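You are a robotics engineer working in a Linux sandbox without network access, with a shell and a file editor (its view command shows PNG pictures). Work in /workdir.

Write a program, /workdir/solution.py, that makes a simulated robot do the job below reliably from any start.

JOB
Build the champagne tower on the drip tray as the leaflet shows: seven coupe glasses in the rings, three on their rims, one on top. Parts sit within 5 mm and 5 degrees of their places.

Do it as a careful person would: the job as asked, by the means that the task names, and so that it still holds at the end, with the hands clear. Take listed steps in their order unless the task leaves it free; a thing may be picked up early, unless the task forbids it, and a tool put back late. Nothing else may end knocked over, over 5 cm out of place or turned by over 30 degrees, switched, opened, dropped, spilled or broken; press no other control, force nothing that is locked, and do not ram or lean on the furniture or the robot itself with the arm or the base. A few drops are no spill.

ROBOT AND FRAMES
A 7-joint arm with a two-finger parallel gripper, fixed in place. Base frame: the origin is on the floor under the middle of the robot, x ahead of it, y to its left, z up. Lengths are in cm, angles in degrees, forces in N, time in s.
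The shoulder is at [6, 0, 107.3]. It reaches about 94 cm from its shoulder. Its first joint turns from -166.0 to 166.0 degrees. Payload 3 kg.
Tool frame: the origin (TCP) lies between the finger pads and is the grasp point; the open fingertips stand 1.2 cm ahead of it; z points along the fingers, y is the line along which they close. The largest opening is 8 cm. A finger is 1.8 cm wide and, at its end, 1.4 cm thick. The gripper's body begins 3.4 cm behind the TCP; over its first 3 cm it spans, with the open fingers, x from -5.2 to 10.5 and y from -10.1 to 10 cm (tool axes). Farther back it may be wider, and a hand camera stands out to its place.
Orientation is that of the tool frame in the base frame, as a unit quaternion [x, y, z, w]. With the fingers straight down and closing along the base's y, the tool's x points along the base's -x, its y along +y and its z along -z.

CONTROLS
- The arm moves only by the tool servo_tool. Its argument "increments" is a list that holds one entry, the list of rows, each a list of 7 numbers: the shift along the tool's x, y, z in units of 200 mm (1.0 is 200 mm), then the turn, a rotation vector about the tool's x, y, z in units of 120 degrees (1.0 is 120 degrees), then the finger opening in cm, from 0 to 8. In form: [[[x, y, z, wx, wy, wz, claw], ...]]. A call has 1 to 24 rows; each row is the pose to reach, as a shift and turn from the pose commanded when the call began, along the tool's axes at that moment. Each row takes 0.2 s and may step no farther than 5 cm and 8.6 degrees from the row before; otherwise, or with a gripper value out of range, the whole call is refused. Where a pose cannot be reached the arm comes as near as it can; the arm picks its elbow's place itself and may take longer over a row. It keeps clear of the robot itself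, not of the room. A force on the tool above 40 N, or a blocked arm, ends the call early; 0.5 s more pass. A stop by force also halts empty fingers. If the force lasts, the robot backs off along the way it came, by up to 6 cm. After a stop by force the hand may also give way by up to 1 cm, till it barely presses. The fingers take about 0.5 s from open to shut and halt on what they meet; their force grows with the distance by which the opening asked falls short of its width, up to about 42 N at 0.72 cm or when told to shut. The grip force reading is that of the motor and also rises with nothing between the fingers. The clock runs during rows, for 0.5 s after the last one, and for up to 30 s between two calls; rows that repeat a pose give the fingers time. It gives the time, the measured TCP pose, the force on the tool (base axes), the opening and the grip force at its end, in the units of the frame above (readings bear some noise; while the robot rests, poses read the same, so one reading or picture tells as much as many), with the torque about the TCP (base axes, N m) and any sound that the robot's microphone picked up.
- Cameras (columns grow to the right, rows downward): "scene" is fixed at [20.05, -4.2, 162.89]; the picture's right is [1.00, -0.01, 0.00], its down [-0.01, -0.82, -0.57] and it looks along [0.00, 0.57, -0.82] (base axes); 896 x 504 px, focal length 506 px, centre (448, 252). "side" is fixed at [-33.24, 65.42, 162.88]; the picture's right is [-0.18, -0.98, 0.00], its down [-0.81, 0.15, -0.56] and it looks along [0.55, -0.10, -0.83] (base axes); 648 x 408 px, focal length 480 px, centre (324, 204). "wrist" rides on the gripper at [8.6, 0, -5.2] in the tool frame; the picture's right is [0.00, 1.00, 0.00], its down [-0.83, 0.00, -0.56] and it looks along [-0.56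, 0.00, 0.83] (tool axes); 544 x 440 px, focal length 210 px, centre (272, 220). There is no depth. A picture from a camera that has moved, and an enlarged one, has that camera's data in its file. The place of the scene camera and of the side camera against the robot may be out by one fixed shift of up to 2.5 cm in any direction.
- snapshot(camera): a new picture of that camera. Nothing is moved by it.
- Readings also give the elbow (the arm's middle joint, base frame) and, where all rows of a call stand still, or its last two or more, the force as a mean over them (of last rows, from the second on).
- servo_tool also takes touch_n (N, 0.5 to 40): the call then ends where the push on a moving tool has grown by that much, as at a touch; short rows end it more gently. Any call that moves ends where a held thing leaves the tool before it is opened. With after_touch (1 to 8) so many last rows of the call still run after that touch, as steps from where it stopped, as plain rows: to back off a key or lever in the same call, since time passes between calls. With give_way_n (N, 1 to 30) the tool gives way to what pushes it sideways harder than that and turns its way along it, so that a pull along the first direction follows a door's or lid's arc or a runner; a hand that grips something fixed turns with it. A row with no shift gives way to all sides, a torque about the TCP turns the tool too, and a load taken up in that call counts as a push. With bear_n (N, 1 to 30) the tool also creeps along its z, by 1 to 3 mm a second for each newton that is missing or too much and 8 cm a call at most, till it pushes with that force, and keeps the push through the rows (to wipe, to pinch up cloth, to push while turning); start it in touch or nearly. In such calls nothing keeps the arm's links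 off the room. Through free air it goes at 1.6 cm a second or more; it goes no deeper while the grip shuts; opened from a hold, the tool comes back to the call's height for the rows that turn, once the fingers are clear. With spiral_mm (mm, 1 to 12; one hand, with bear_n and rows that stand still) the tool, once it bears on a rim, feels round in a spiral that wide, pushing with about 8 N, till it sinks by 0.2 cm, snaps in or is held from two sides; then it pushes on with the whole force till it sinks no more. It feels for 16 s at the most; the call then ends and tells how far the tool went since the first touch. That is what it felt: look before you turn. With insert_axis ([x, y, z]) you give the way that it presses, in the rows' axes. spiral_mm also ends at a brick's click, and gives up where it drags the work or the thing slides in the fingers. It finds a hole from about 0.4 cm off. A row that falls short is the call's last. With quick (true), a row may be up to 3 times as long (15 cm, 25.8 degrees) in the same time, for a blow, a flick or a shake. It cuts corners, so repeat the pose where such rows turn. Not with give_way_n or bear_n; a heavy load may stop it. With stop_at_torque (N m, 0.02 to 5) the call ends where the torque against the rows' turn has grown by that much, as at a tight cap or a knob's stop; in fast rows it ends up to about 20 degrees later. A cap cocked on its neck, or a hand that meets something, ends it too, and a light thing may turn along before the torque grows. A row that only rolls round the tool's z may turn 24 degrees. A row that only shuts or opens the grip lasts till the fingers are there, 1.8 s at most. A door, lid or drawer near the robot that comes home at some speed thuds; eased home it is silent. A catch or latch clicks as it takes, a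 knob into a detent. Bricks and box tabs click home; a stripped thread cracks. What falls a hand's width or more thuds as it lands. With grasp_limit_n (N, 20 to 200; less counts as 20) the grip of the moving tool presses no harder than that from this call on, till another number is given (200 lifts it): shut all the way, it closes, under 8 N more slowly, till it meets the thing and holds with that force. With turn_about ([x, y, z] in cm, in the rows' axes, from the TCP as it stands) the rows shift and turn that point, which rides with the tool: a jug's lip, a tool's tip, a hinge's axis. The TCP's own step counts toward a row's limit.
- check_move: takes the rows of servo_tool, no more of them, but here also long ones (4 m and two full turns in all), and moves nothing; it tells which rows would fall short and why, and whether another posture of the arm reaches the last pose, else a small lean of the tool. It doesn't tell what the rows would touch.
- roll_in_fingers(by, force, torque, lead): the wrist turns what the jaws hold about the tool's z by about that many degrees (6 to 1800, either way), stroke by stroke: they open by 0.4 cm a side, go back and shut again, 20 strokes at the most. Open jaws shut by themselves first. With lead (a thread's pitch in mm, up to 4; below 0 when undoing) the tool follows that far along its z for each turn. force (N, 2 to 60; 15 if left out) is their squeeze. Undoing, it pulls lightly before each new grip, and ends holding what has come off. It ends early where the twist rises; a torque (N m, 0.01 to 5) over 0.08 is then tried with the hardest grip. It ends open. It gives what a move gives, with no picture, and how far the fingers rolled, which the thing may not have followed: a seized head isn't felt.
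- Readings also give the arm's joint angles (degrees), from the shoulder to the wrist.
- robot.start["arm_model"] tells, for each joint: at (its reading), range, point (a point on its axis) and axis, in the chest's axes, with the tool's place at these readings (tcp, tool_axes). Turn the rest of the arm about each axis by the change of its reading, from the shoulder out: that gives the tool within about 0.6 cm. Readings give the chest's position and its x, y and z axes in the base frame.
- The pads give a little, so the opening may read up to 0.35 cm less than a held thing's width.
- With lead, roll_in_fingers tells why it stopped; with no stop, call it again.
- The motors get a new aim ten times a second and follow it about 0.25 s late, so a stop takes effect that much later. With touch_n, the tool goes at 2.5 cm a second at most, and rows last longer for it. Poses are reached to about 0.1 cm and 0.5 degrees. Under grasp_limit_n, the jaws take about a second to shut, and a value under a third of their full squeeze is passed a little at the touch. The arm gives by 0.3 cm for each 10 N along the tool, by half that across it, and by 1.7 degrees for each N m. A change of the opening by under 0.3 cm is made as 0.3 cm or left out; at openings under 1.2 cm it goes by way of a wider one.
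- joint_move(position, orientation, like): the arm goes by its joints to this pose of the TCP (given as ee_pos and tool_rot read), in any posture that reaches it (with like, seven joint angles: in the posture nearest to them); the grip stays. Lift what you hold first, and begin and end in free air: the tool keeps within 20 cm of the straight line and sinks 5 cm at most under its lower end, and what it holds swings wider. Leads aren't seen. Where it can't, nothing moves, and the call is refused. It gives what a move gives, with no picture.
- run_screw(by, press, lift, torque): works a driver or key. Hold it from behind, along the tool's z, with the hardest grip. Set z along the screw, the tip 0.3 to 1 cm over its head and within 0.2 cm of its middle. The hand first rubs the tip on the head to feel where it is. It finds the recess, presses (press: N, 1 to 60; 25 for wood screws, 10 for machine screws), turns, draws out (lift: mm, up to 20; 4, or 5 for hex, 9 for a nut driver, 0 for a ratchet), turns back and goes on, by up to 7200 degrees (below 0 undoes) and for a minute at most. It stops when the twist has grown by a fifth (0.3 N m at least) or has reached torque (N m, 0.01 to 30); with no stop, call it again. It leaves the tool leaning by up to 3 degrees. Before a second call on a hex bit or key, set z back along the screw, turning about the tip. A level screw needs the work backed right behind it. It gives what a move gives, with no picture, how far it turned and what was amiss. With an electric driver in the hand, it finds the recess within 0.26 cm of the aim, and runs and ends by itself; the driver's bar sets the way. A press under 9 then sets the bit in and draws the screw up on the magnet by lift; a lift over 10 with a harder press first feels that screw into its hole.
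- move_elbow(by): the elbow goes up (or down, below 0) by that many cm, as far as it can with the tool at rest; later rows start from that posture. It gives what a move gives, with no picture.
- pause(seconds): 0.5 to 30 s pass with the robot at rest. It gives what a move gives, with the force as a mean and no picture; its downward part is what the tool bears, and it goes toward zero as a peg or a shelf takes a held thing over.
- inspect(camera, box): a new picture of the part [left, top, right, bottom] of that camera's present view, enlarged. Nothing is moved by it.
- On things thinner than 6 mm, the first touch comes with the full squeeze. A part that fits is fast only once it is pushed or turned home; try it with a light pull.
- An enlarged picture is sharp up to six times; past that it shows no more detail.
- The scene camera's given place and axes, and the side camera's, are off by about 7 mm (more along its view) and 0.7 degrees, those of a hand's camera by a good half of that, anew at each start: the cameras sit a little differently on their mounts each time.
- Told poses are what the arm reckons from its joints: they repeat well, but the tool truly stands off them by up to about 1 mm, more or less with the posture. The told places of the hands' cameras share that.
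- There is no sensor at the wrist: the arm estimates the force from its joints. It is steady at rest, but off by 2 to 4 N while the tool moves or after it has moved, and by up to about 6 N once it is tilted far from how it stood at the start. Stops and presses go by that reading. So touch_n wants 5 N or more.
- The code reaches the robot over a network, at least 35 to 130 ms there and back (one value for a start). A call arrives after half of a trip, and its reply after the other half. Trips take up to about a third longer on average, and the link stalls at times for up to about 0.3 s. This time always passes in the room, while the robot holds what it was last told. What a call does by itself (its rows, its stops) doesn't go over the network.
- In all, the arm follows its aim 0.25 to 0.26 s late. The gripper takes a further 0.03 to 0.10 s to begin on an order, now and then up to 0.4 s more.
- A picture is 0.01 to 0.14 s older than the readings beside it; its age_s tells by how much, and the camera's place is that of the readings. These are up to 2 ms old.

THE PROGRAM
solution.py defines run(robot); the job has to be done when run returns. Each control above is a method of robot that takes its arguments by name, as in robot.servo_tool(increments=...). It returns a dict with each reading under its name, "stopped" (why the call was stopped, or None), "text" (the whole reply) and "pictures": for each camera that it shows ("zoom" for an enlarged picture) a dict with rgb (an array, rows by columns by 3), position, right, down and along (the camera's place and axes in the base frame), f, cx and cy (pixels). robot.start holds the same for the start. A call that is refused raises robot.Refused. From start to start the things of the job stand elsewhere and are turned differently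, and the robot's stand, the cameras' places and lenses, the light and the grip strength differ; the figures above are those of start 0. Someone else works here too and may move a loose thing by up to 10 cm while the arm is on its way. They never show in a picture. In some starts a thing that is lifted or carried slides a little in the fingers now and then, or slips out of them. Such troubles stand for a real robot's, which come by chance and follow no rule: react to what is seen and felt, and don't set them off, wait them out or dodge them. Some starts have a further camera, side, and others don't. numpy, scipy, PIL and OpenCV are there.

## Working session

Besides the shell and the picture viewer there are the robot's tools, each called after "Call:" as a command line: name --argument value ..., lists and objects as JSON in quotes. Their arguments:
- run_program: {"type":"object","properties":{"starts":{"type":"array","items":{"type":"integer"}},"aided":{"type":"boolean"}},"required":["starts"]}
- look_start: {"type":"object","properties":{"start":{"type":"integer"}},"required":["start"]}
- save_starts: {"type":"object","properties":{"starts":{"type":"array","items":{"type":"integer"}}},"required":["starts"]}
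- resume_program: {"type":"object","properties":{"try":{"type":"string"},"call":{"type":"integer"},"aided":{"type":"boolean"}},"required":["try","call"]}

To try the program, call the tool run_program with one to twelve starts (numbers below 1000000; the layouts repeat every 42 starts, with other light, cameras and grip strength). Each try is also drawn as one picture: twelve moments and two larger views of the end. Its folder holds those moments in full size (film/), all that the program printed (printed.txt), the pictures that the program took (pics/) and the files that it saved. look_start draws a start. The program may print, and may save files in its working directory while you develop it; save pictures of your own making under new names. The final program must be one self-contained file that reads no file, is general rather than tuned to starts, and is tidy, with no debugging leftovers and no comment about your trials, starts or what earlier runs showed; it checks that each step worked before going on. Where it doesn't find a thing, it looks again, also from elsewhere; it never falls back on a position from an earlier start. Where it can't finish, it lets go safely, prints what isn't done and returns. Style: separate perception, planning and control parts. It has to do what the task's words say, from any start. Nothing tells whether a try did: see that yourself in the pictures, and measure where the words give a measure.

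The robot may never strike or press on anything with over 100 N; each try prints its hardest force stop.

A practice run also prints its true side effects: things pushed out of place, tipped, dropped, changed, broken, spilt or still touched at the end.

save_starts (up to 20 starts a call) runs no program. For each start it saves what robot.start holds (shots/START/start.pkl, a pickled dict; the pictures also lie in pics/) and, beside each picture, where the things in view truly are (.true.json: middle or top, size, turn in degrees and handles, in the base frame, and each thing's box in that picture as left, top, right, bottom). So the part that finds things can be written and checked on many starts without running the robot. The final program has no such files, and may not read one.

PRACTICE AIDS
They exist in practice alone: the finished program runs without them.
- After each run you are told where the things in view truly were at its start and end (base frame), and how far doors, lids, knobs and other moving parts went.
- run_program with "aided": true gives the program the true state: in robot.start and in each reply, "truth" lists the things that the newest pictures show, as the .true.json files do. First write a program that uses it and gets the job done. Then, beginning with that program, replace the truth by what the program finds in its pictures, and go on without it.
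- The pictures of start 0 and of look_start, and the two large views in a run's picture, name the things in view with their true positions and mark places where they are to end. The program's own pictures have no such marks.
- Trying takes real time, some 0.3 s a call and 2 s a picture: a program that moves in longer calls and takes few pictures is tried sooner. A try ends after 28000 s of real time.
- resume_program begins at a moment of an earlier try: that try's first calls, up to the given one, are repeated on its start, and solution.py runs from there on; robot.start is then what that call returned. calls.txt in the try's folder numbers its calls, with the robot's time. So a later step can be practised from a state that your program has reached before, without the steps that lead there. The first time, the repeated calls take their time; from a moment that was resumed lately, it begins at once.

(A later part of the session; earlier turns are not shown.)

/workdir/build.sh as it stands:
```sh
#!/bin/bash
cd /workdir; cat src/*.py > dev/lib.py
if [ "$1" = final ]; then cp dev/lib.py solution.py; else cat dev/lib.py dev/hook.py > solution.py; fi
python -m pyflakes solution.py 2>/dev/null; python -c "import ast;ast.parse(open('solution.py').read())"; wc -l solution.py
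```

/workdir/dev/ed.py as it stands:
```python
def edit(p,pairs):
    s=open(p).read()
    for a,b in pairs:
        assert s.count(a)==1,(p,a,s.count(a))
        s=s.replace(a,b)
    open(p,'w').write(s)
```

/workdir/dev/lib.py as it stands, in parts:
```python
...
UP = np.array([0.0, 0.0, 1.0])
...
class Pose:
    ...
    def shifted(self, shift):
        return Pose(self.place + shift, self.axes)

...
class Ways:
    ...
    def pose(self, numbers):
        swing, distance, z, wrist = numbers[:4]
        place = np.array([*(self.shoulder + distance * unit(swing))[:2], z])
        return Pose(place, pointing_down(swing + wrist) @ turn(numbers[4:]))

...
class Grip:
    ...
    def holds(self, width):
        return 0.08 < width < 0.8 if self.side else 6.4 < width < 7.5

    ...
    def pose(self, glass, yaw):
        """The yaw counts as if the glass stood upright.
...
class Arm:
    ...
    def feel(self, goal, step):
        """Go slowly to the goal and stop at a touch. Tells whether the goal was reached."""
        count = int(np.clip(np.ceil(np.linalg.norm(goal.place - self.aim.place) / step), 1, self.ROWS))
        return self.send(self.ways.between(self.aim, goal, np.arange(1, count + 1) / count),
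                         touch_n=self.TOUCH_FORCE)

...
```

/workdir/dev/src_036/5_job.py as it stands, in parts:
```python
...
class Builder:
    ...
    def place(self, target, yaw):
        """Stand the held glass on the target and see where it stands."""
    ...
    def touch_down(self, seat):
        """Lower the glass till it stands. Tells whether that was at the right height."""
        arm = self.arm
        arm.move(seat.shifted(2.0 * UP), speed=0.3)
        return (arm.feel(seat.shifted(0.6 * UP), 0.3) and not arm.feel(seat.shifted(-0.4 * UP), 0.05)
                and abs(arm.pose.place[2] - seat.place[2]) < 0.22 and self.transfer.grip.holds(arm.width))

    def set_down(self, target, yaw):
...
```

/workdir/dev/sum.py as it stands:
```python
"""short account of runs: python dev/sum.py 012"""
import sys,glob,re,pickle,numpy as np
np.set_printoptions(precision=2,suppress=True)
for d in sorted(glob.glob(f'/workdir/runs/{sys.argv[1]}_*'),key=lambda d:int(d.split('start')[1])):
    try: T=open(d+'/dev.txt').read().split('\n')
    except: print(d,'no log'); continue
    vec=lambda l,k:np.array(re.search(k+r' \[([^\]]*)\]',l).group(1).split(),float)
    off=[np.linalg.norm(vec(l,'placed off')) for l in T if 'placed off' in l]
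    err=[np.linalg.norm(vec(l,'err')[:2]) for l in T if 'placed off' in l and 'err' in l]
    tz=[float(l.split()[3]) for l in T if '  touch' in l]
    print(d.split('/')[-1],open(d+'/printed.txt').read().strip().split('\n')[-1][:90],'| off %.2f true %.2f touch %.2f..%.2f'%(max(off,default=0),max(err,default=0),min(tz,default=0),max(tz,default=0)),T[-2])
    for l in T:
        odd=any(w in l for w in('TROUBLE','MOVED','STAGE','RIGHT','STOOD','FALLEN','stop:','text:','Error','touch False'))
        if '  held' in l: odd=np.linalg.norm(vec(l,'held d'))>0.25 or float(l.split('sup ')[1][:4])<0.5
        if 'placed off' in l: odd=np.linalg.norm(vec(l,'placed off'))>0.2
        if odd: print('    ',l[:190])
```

```bash
cd /workdir; cp dev/final_037.py solution.py; grep -v "joint_move\|   sup\|   off" runs/038_start41/dev.txt | cut -c1-190 | head -130
```

```text
[67] tray [46.69 48.8  74.  ] 14.9 mount [ 0.11 -0.22 -0.06  0.14 -0.17 -0.63] leaflet [58.29 64.64 74.  ] 45.0 11 loose 0 built
[67] PLAN 0 slot Grip(side=0, lean=-12, depth=2.2, flex=-90.0) [42.81 70.75 74.  ] r80 -> [46.69 48.8  74.5 ] psi [197. 200.] ease [0.89 1.  ]
[72]   see [ 0.04 -0.12  0.  ] tilt 0.0 err [ 0.05 -0.07 -0.  ] tilt 0
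[75]   grip 6.88 19.1 [57.1, 60.2, 7.2, 67.4, -3.6, 41.4, -17.5]
[77]   held d [-0.03  0.17 -0.08] tilt 0.3 sup 0.86 err [ 0.06  0.1  -0.12] tilt 0 w 6.88
[80]   held d [ 0.05 -0.    0.02] tilt 0.1 sup 0.87 err [ 0.06  0.09 -0.1 ] tilt 0 w 6.88
[83]   touch True -0.08 [-2.1, 0.8, 1.0]
[86]   placed off [-0.04 -0.1   0.  ] 0.0 target err [-0.01  0.1  -0.  ] tilt 0
[86] PLAN 1 slot Grip(side=0, lean=-12, depth=2.2, flex=-90.0) [30.42 77.2  74.  ] r81 -> [44.72 41.47 74.5 ] psi [243. 238.] ease [0.65 1.  ]
[91]   see [-0.01 -0.05  0.  ] tilt 0.0 err [ 0.01 -0.05 -0.  ] tilt 0
[94]   grip 6.85 19.4 [59.9, 71.0, 21.5, 48.8, -10.5, 57.4, -63.2]
[97]   held d [-0.04  0.07 -0.04] tilt 0.3 sup 0.80 err [-0.01 -0.01 -0.04] tilt 0 w 6.85
[100]   held d [ 0.01 -0.01 -0.02] tilt 0.2 sup 0.79 err [-0.02  0.06 -0.11] tilt 0 w 6.85
[103]   touch True -0.08 [-0.7, -0.4, 1.9]
[106]   placed off [ 0.05 -0.1   0.  ] 0.0 target err [ 0.02  0.07 -0.  ] tilt 0
[106] PLAN 2 slot Grip(side=0, lean=9, depth=2.2, flex=-90.0) [74.14 35.13 74.  ] r77 -> [52.06 43.42 74.5 ] psi [248. 122.] ease [0.41 1.  ]
[111]   see [-0.03 -0.01  0.  ] tilt 0.0 err [ 0.01  0.02 -0.  ] tilt 0
[114]   grip 6.75 19.2 [25.0, 63.6, 7.3, 57.1, -16.5, 64.1, -58.7]
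[117]   held d [ 0.08 -0.02 -0.06] tilt 0.5 sup 0.84 err [ 0.02  0.04 -0.06] tilt 0 w 6.75
[120]   held d [-0.06 -0.02 -0.01] tilt 0.6 sup 0.74 err [ 0.05  0.   -0.11] tilt 0 w 6.75
[123]   touch True -0.06 [-1.7, 0.9, 0.3]
[126]   placed off [-0.02  0.02  0.  ] 0.0 target err [ 0.06  0.02 -0.  ] tilt 0
[126] PLAN 3 slot Grip(side=0, lean=9, depth=2.2, flex=-90.0) [62.02 28.71 74.  ] r63 -> [54.04 50.76 74.5 ] psi [238. 183.] ease [0.24 0.8 ]
[131]   see [ 0.01 -0.05  0.  ] tilt 0.0 err [ 0.03 -0.04 -0.  ] tilt 0
[134]   grip 6.75 19.6 [26.9, 38.0, 1.7, 104.0, -12.3, 43.8, -47.3]
[136]   held d [ 0.03  0.1  -0.04] tilt 0.8 sup 0.84 err [ 0.01 -0.04 -0.08] tilt 1 w 6.75
[139]   held d [-0.   -0.03 -0.  ] tilt 0.8 sup 0.77 err [-0.02  0.04 -0.02] tilt 1 w 6.75
[142]   touch True -0.03 [-1.2, 1.1, 1.4]
[145]   placed off [-0.06 -0.04  0.  ] 0.0 target err [ 0.04 -0.04 -0.  ] tilt 0
[145] PLAN 4 slot Grip(side=0, lean=0, depth=2.2, flex=-90.0) [22.02 47.35 74.  ] r50 -> [48.67 56.14 74.5 ] psi [229. 232.] ease [1.   0.84]
[150]   see [-0.03 -0.09  0.  ] tilt 0.0 err [-0.   -0.04 -0.  ] tilt 0
[153]   grip 6.98 19.4 [56.7, 21.7, 12.9, 136.7, -13.4, 22.6, -38.8]
[155]   held d [ 0.01  0.1  -0.08] tilt 0.4 sup 0.94 err [-0.01  0.03 -0.09] tilt 0 w 6.98
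[158]   held d [ 0.01 -0.06 -0.02] tilt 0.1 sup 0.76 err [-0.02  0.   -0.09] tilt 0 w 6.98
[161]   touch True -0.13 [-0.5, 0.5, 0.4]
[164]   placed off [ 0.09 -0.09  0.  ] 0.0 target err [-0.03  0.04 -0.  ] tilt 0
[164] PLAN 5 slot Grip(side=0, lean=0, depth=2.2, flex=-90.0) [19.92 60.33 74.  ] r62 -> [41.33 54.18 74.5 ] psi [288. 288.] ease [1.   0.82]
[169]   see MOVED
[169] PLAN 5 slot Grip(side=0, lean=0, depth=2.2, flex=-90.0) [47.87 21.38 74.  ] r47 -> [41.33 54.18 74.5 ] psi [288. 288.] ease [1.   0.82]
[174]   see [ 0.09 -0.12  0.  ] tilt 0.0 err [ 0.06 -0.04 -0.  ] tilt 0
[177]   grip 6.98 19.1 [22.8, 18.2, 3.6, 142.3, -3.6, 19.6, -105.6]
[180]   held d [-0.08  0.   -0.05] tilt 0.5 sup 0.94 err [-0.01 -0.01 -0.11] tilt 0 w 6.98
[183]   held d [ 0.02  0.02 -0.04] tilt 0.3 sup 0.73 err [-0.04 -0.02 -0.11] tilt 0 w 6.98
[186]   touch True -0.09 [-0.3, 0.8, 2.6]
[189]   placed off [ 0.04 -0.04  0.  ] 0.0 target err [ 0.03 -0.02 -0.  ] tilt 0
[189] PLAN 6 slot Grip(side=1, lean=0, depth=0.5, flex=-90.0) [24.95 52.74 74.  ] r56 -> [39.35 46.85 74.5 ] psi [222. 223.] ease [1. 1.]
[194]   see [ 0.2  -0.15  0.  ] tilt 0.0 err [ 0.05 -0.11 -0.  ] tilt 0
[197]   grip 0.45 18.9 [53.6, 23.3, 17.3, 131.5, -29.8, 24.1, -18.5]
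[199]   held d [ 0.07  0.04 -0.14] tilt 1.0 sup 0.79 err [ 0.09  0.02 -0.17] tilt 1 w 0.45
[202]   held d [-0.07 -0.05  0.06] tilt 0.7 sup 0.81 err [ 0.04 -0.   -0.09] tilt 1 w 0.45
[205]   touch True -0.08 [-1.2, 0.3, 0.5]
[208]   placed off [-0.04 -0.09  0.  ] 0.0 target err [ 0.05  0.05 -0.  ] tilt 0
[218] TOWER [0, 1, 2, 3, 4, 5, 6] astray [] tray [np.True_, np.True_, np.True_]
[218] PLAN 7 slot Grip(side=0, lean=0, depth=2.2, flex=-90.0) [38.8  27.92 74.  ] r43 -> [50.93 47.66 83.3 ] psi [225. 223.] ease [1. 1.]
[224]   see [-0.04 -0.11  0.  ] tilt 0.0 err [-0.04 -0.09 -0.  ] tilt 0
[227]   grip 6.75 19.5 [38.0, 14.0, 1.9, 150.1, -1.8, 15.9, -43.8]
[229]   held d [-0.    0.11 -0.11] tilt 0.4 sup 0.86 err [ 0.05  0.05 -0.11] tilt 0 w 6.75
[232]   held d [0.05 0.05 0.  ] tilt 0.6 sup 0.83 err [ 0.    0.08 -0.11] tilt 0 w 6.75
[235]   touch True -0.07 [-1.8, 1.4, 0.3]
[238]   placed off [-0.11 -0.14  0.  ] 0.0 target err [ 0.13  0.16 -0.  ] tilt 0
[238] PLAN 8 slot Grip(side=0, lean=0, depth=2.2, flex=-90.0) [31.86 62.76 74.  ] r68 -> [45.56 53.04 83.3 ] psi [237. 237.] ease [1. 1.]
[243]   see [-0.01 -0.04  0.  ] tilt 0.0 err [ 0.06 -0.08 -0.  ] tilt 0
[246]   grip 6.85 18.8 [56.3, 43.9, 12.8, 95.7, -13.5, 41.8, -49.3]
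[248]   held d [ 0.02  0.06 -0.08] tilt 0.3 sup 0.91 err [ 0.   -0.03 -0.05] tilt 0 w 6.85
[251]   held d [ 0.04 -0.01 -0.02] tilt 0.3 sup 0.90 err [-0.04 -0.04 -0.11] tilt 0 w 6.85
[254]   touch False -0.10 [-1.7, 0.3, 4.1]
[256]   held d [-0.05  0.01  0.04] tilt 0.2 sup 0.88 err [-0.    0.02 -0.06] tilt 0 w 6.85
[259]   touch True -0.07 [-2.6, 0.4, 0.1]
[262]   placed off [ 0.05 -0.1   0.  ] 0.0 target err [-0.04  0.04 -0.  ] tilt 0
[262] PLAN 9 slot Grip(side=0, lean=0, depth=2.2, flex=-90.0) [65.91 43.31 74.  ] r74 -> [43.59 45.7  83.3 ] psi [169. 174.] ease [1.   0.77]
[267]   see [-0.03  0.01  0.  ] tilt 0.0 err [-0.02  0.03 -0.  ] tilt 0
[270]   grip 6.88 18.9 [38.9, 53.5, -4.1, 76.3, 4.4, 50.4, 8.7]
[273]   held d [ 0.13  0.15 -0.09] tilt 0.3 sup 0.72 err [ 0.06  0.07 -0.1 ] tilt 0 w 6.88
[276]   held d [ 0.   -0.04 -0.  ] tilt 0.3 sup 0.69 err [ 0.1   0.08 -0.12] tilt 0 w 6.88
[279]   touch False -0.13 [-0.8, 0.3, 4.4]
[281]   held d [-0.02  0.02 -0.03] tilt 0.1 sup 0.63 err [ 0.06  0.1  -0.12] tilt 0 w 6.88
[284]   touch False -0.15 [-1.2, -0.7, 3.8]
[286]   held d [0.03 0.02 0.  ] tilt 0.2 sup 0.69 err [ 0.09  0.07 -0.16] tilt 0 w 6.88
[289]   touch False -0.15 [-2.2, -1.0, 4.8]
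[289] TROUBLE in place the glass does not sit down in its place
[291]   held d [-0.07 -0.01  0.02] tilt 0.5 sup 0.76 err [ 0.09  0.04 -0.16] tilt 1 w 6.88
[294]   held d [-0.02 -0.01  0.04] tilt 0.5 sup 0.95 err [ 0.1   0.06 -0.14] tilt 1 w 6.88
[297]   touch True -0.07 [-1.6, 0.7, 0.8]
[300]   placed off [-0.09 -0.06  0.  ] 0.0 target err [ 0.11  0.11 -0.  ] tilt 0
[313] TOWER [0, 1, 2, 3, 4, 5, 6, 7, 8] astray [] tray [np.True_, np.True_, np.True_]
[366] tray [46.69 48.8  74.  ] 14.9 mount [ 0.11 -0.22 -0.06  0.14 -0.17 -0.63] leaflet [58.29 64.64 74.  ] 45.0 2 loose 9 built
[366] PLAN 9 slot Grip(side=0, lean=0, depth=2.2, flex=-90.0) [65.86 43.26 74.  ] r74 -> [43.59 45.7  83.3 ] psi [334. 354.] ease [1.   0.77]
[371]   see [ 0.   -0.05  0.  ] tilt 0.0 err [ 0.06  0.   -0.  ] tilt 0
[374]   grip 6.94 19.3 [26.2, 54.2, 13.0, 76.4, -13.6, 50.9, -147.6]
[377]   held d [-0.03 -0.14 -0.04] tilt 0.6 sup 0.95 err [-0.03 -0.01 -0.03] tilt 0 w 6.94
[380]   held d [ 0.01 -0.02 -0.04] tilt 0.2 sup 0.71 err [ 0.02 -0.1  -0.05] tilt 0 w 6.94
[383]   touch True -0.07 [-2.1, -0.1, 0.9]
[386]   placed off [0.05 0.06 0.  ] 0.0 target err [-0.01 -0.1  -0.  ] tilt 0
[397] TOWER [0, 1, 2, 3, 4, 5, 6, 7, 8, 9] astray [] tray [np.True_, np.True_, np.True_]
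[397] PLAN 10 slot Grip(side=0, lean=0, depth=2.2, flex=-90.0) [59.72 16.87 74.  ] r56 -> [46.69 48.8  92.1 ] psi [178. 180.] ease [0.89 1.  ]
[403]   see [-0.07 -0.04  0.  ] tilt 0.0 err [ 0.05  0.03 -0.  ] tilt 0
[406]   grip 6.94 19.2 [13.3, 28.0, 3.9, 124.1, -4.0, 27.9, 5.5]
[409]   held d [ 0.12  0.04 -0.13] tilt 0.4 sup 0.68 err [ 0.05  0.1  -0.18] tilt 0 w 6.94
[412]   held d [ 0.03  0.01 -0.  ] tilt 0.3 sup 0.73 err [ 0.06  0.08 -0.1 ] tilt 0 w 6.94
[415]   touch False -0.16 [-2.3, 0.3, 4.1]
[417]   held d [-0.04 -0.02 -0.01] tilt 0.2 sup 0.71 err [ 0.14  0.06 -0.1 ] tilt 0 w 6.94
[420]   touch False -0.16 [-2.3, -1.0, 3.3]
[422]   held d [0.02 0.03 0.01] tilt 0.3 sup 0.69 err [ 0.16  0.12 -0.18] tilt 0 w 6.94
[425]   touch False -0.14 [-2.7, -0.1, 4.7]
[425] TROUBLE in place the glass does not sit down in its place
[427]   held d [-0.05  0.06  0.04] tilt 0.5 sup 0.94 err [ 0.09  0.   -0.11] tilt 1 w 6.94
[430]   held d [-0.03  0.01  0.  ] tilt 0.6 sup 0.91 err [ 0.11  0.05 -0.13] tilt 1 w 6.94
[433]   touch True -0.09 [-2.1, -0.2, 0.0]
[436]   placed off [-0.1  -0.02  0.  ] 0.0 target err [ 0.12  0.07 -0.  ] tilt 0
[448] TOWER [0, 1, 2, 3, 4, 5, 6, 7, 8, 9] astray [] tray [np.True_, np.True_, np.True_]
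[501] tray [46.69 48.8  74.  ] 14.9 mount [ 0.11 -0.22 -0.06  0.14 -0.17 -0.63] leaflet [58.29 64.64 74.  ] 45.0 1 loose 10 built
[501] PLAN 10 slot Grip(side=0, lean=0, depth=2.2, flex=-90.0) [59.69 16.87 74.  ] r56 -> [46.69 48.8  92.1 ] psi [173. 240.] ease [0.99 1.  ]
[507]   see [-0.06 -0.03  0.  ] tilt 0.0 err [ 0.03  0.04 -0.  ] tilt 0
[510]   grip 6.98 19.2 [24.3, 28.3, -6.5, 123.9, 5.9, 28.1, 3.5]
[514]   held d [ 0.02  0.04 -0.11] tilt 0.3 sup 0.84 err [-0.05 -0.   -0.16] tilt 0 w 6.98
[517]   held d [-0.02 -0.01 -0.01] tilt 0.3 sup 0.85 err [-0.06  0.06 -0.12] tilt 0 w 6.98
[520]   touch False -0.12 [-1.4, -0.4, 3.5]
[522]   held d [ 0.02  0.01 -0.  ] tilt 0.3 sup 0.89 err [-0.08 -0.   -0.14] tilt 0 w 6.98
[525]   touch True -0.11 [-1.5, -0.3, 1.3]
[528]   placed off [ 0.02 -0.1   0.  ] 0.0 target err [-0.01  0.   -0.  ] tilt 0
[538] TOWER [0, 1, 2, 3, 4, 5, 6, 7, 8, 9, 10] astray [] tray [np.True_, np.True_, np.True_]
[539] real 814 s
```

```bash
cd /workdir; python - <<'E'
import glob,re,numpy as np
T=[];F=[]
for d in sorted(glob.glob('runs/0[23]*/dev.txt')):
    for l in open(d):
        if '  touch' in l:
            p=l.split(); (T if p[2]=='True' else F).append(float(p[3]))
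            if p[2]!='True' and '038' not in d: print(d[5:16],l.strip())
print(len(T),np.percentile(T,[0,1,10,50,90,99,100]))
import sys; sys.path.insert(0,'dev')
from ed import edit
edit('src/5_job.py',[('''        return (arm.feel(seat.shifted(0.6 * UP), 0.3) and not arm.feel(seat.shifted(-0.4 * UP), 0.05)
                and abs(arm.pose.place[2] - seat.place[2]) < 0.22 and self.transfer.grip.holds(arm.width))
''','''        return (arm.feel(seat.shifted(0.6 * UP), 0.3) and not arm.feel(seat.shifted(-0.75 * UP), 0.05)
                and -0.35 < arm.pose.place[2] - seat.place[2] < 0.22 and self.transfer.grip.holds(arm.width))
''')])
E
./build.sh
```

```text
027_start76 [302]   touch False -0.13 [1.1, 0.5, 5.4]
027_start76 [307]   touch False -0.11 [2.6, -0.1, 3.8]
027_start77 [124]   touch False -0.11 [-0.8, 0.4, 4.3]
034_start60 [287]   touch False -0.13 [-0.9, -0.9, 3.4]
034_start60 [680]   touch False -0.12 [-0.9, -1.0, 4.7]
034_start60 [715]   touch False -0.10 [-0.5, -1.3, 4.7]
035_start55 [205]   touch False -0.13 [-0.6, -1.9, 4.5]
035_start55 [642]   touch False -0.11 [-0.9, -1.3, 3.9]
035_start55 [767]   touch False -0.15 [0.3, -0.1, 5.0]
371 [-0.18  -0.153 -0.11  -0.05   0.03   0.133  0.19 ]
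1828 solution.py
```

Call:
run_program --starts '[41,83]' --aided true

```text
start 41: the program ran to its end; ended at 539 s after 321 calls; force stops 0; side effects: none; picture: runs/039_start41/film.png
truly, at the start (base frame, cm): drip tray middle [46.7, 48.8, 74.9], turned -45.0 degrees; coupe glass middle [31.8, 62.8, 78.4], turned -45.0 degrees; coupe glass middle [62.0, 28.7, 78.4], turned -52.0 degrees; coupe glass middle [38.8, 27.9, 78.4], turned -19.0 degrees; coupe glass middle [47.9, 21.3, 78.4], turned 44.0 degrees; coupe glass middle [42.8, 70.7, 78.4], turned -49.0 degrees; coupe glass middle [65.9, 43.3, 78.4], turned -45.0 degrees; coupe glass middle [19.9, 60.3, 78.4], turned -40.0 degrees; coupe glass middle [59.6, 16.8, 78.4], turned 40.0 degrees; coupe glass middle [30.4, 77.2, 78.4], turned 55.0 degrees; coupe glass middle [74.1, 35.1, 78.4], turned 81.0 degrees; coupe glass middle [22.0, 47.3, 78.4], turned -147.0 degrees; round balloon middle [71.3, 20.6, 85.2], turned -43.0 degrees
truly, at the end (base frame, cm): drip tray middle [46.7, 48.8, 74.9], turned -45.0 degrees; coupe glass middle [51.0, 47.6, 87.7], turned -65.0 degrees; coupe glass middle [54.0, 50.7, 78.9], turned -87.0 degrees; coupe glass middle [39.3, 46.8, 78.9], turned -5.0 degrees; coupe glass middle [45.7, 53.1, 87.7], turned 68.0 degrees; coupe glass middle [44.6, 41.4, 78.9], turned -74.0 degrees; coupe glass middle [43.5, 45.6, 87.7], turned -25.0 degrees; coupe glass middle [41.3, 54.3, 78.9], turned -60.0 degrees; coupe glass middle [46.7, 48.8, 96.5], turned 74.0 degrees; coupe glass middle [46.6, 48.9, 78.9], turned 30.0 degrees; coupe glass middle [51.9, 43.4, 78.9], turned -24.0 degrees; coupe glass middle [48.7, 56.1, 78.9], turned -161.0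 degrees
truly, parts that move: pink favor box inner wall turns from 90 (shut) to 0 (open) degrees: -0 at the start, -0 to -0 on the way, -0 at the end; pink favor box right front ear turns from 90 (shut) to 0 (open) degrees: -0 at the start, -0 to -0 on the way, -0 at the end; pink favor box wall top turns from 90 (shut) to 0 (open) degrees: -0 at the start, -0 to -0 on the way, -0 at the end; pink favor box front wall turns from 90 (shut) to 0 (open) degrees: -0 at the start, -0 to -0 on the way, -0 at the end; pink favor box left front ear turns from 90 (shut) to 0 (open) degrees: -0 at the start, -0 to -0 on the way, -0 at the end
The tower stands.

start 83: the program ran to its end; ended at 529 s after 315 calls; force stops 0; side effects: none; picture: runs/039_start83/film.png
truly, at the start (base frame, cm): drip tray middle [46.7, 48.8, 74.9], turned -45.0 degrees; coupe glass middle [31.8, 62.8, 78.4], turned -45.0 degrees; coupe glass middle [62.0, 28.7, 78.4], turned -52.0 degrees; coupe glass middle [38.8, 27.9, 78.4], turned -19.0 degrees; coupe glass middle [47.9, 21.3, 78.4], turned 44.0 degrees; coupe glass middle [42.8, 70.7, 78.4], turned -49.0 degrees; coupe glass middle [65.9, 43.3, 78.4], turned -45.0 degrees; coupe glass middle [19.9, 60.3, 78.4], turned -40.0 degrees; coupe glass middle [59.6, 16.8, 78.4], turned 40.0 degrees; coupe glass middle [30.4, 77.2, 78.4], turned 55.0 degrees; coupe glass middle [74.1, 35.1, 78.4], turned 81.0 degrees; coupe glass middle [22.0, 47.3, 78.4], turned -147.0 degrees; truffle pack middle [17.7, 71.4, 74.9], turned 41.0 degrees
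truly, at the end (base frame, cm): drip tray middle [46.7, 48.8, 74.9], turned -45.0 degrees; coupe glass middle [45.6, 52.9, 87.7], turned -60.0 degrees; coupe glass middle [54.0, 50.7, 78.9], turned -87.0 degrees; coupe glass middle [39.3, 46.8, 78.9], turned -4.0 degrees; coupe glass middle [41.3, 54.1, 78.9], turned 74.0 degrees; coupe glass middle [46.6, 48.7, 78.9], turned -59.0 degrees; coupe glass middle [43.4, 45.6, 87.7], turned -26.0 degrees; coupe glass middle [50.9, 47.5, 87.7], turned -70.0 degrees; coupe glass middle [46.6, 48.7, 96.5], turned 74.0 degrees; coupe glass middle [44.8, 41.3, 78.9], turned 25.0 degrees; coupe glass middle [52.0, 43.4, 78.9], turned -25.0 degrees; coupe glass middle [48.7, 56.1, 78.9], turned -161.0 degrees
truly, parts that move: pink favor box inner wall turns from 90 (shut) to 0 (open) degrees: -0 at the start, -0 to -0 on the way, -0 at the end; pink favor box right front ear turns from 90 (shut) to 0 (open) degrees: -0 at the start, -0 to -0 on the way, -0 at the end; pink favor box wall top turns from 90 (shut) to 0 (open) degrees: -0 at the start, -0 to -0 on the way, -0 at the end; pink favor box front wall turns from 90 (shut) to 0 (open) degrees: -0 at the start, -0 to -0 on the way, -0 at the end; pink favor box left front ear turns from 90 (shut) to 0 (open) degrees: -0 at the start, -0 to -0 on the way, -0 at the end
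The tower stands.
```

```bash
cd /workdir; python dev/sum.py 039 | cut -c1-170; grep -h "  touch" runs/039_*/dev.txt | cut -c1-70 | tr '\n' ';'; rm -rf dev/src_036; cp -r src dev/src_039; ./build.sh final; md5sum solution.py
```

```text
039_start41 The tower stands. | off 0.20 true 0.16 touch -0.11..0.02 [321] real 507 s
     [72]   see MOVED
     [259]   placed off [ 0.19 -0.07  0.  ] 0.0 target err [-0.12 -0.06  0.03] tilt 0
039_start83 The tower stands. | off 0.21 true 0.27 touch -0.11..0.05 [315] real 494 s
     [273]   placed off [-0.15 -0.14  0.  ] 0.0 target err [0.12 0.17 0.06] tilt 0
[90]   touch True -0.01 [-1.5, 1.4, -0.3];[111]   touch True 0.02 [-0.7, -1.1, 1.2];[131]   touch True -0.03 [-1.2, 0.0, -0.6];[150]   touch True -0.03 [-1.2, 0.7, 1.4];[169]   touch True -0.07 [-1.2, -2.1, -1.0];[188]   touch True -0.07 [-2.5, -2.7, 2.1];[207]   touch True -0.06 [-1.2, 0.4, 1.6];[236]   touch True -0.08 [-1.8, 0.3, 0.2];[256]   touch True -0.06 [-0.9, 0.9, -0.6];[276]   touch True -0.11 [-1.0, -0.6, -0.3];[307]   touch True -0.09 [-1.1, 0.8, 0.5];[83]   touch True -0.09 [2.0, 1.4, 1.9];[103]   touch True -0.04 [0.7, -0.3, -0.6];[123]   touch True -0.02 [0.7, 0.6, -0.3];[142]   touch True 0.05 [0.6, 0.6, 0.0];[161]   touch True -0.03 [0.8, 1.5, 0.6];[181]   touch True -0.00 [2.0, -1.6, 0.0];[200]   touch True -0.02 [0.7, -0.5, 0.1];[230]   touch True -0.09 [0.4, 1.2, -0.4];[250]   touch True -0.07 [1.1, 1.0, -0.8];[270]   touch True -0.10 [1.3, 0.8, -0.4];[301]   touch True -0.11 [0.7, 1.1, 0.1];1747 solution.py
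fc3cab65a5ce9fcef4b1e021354d42e2  solution.py
```

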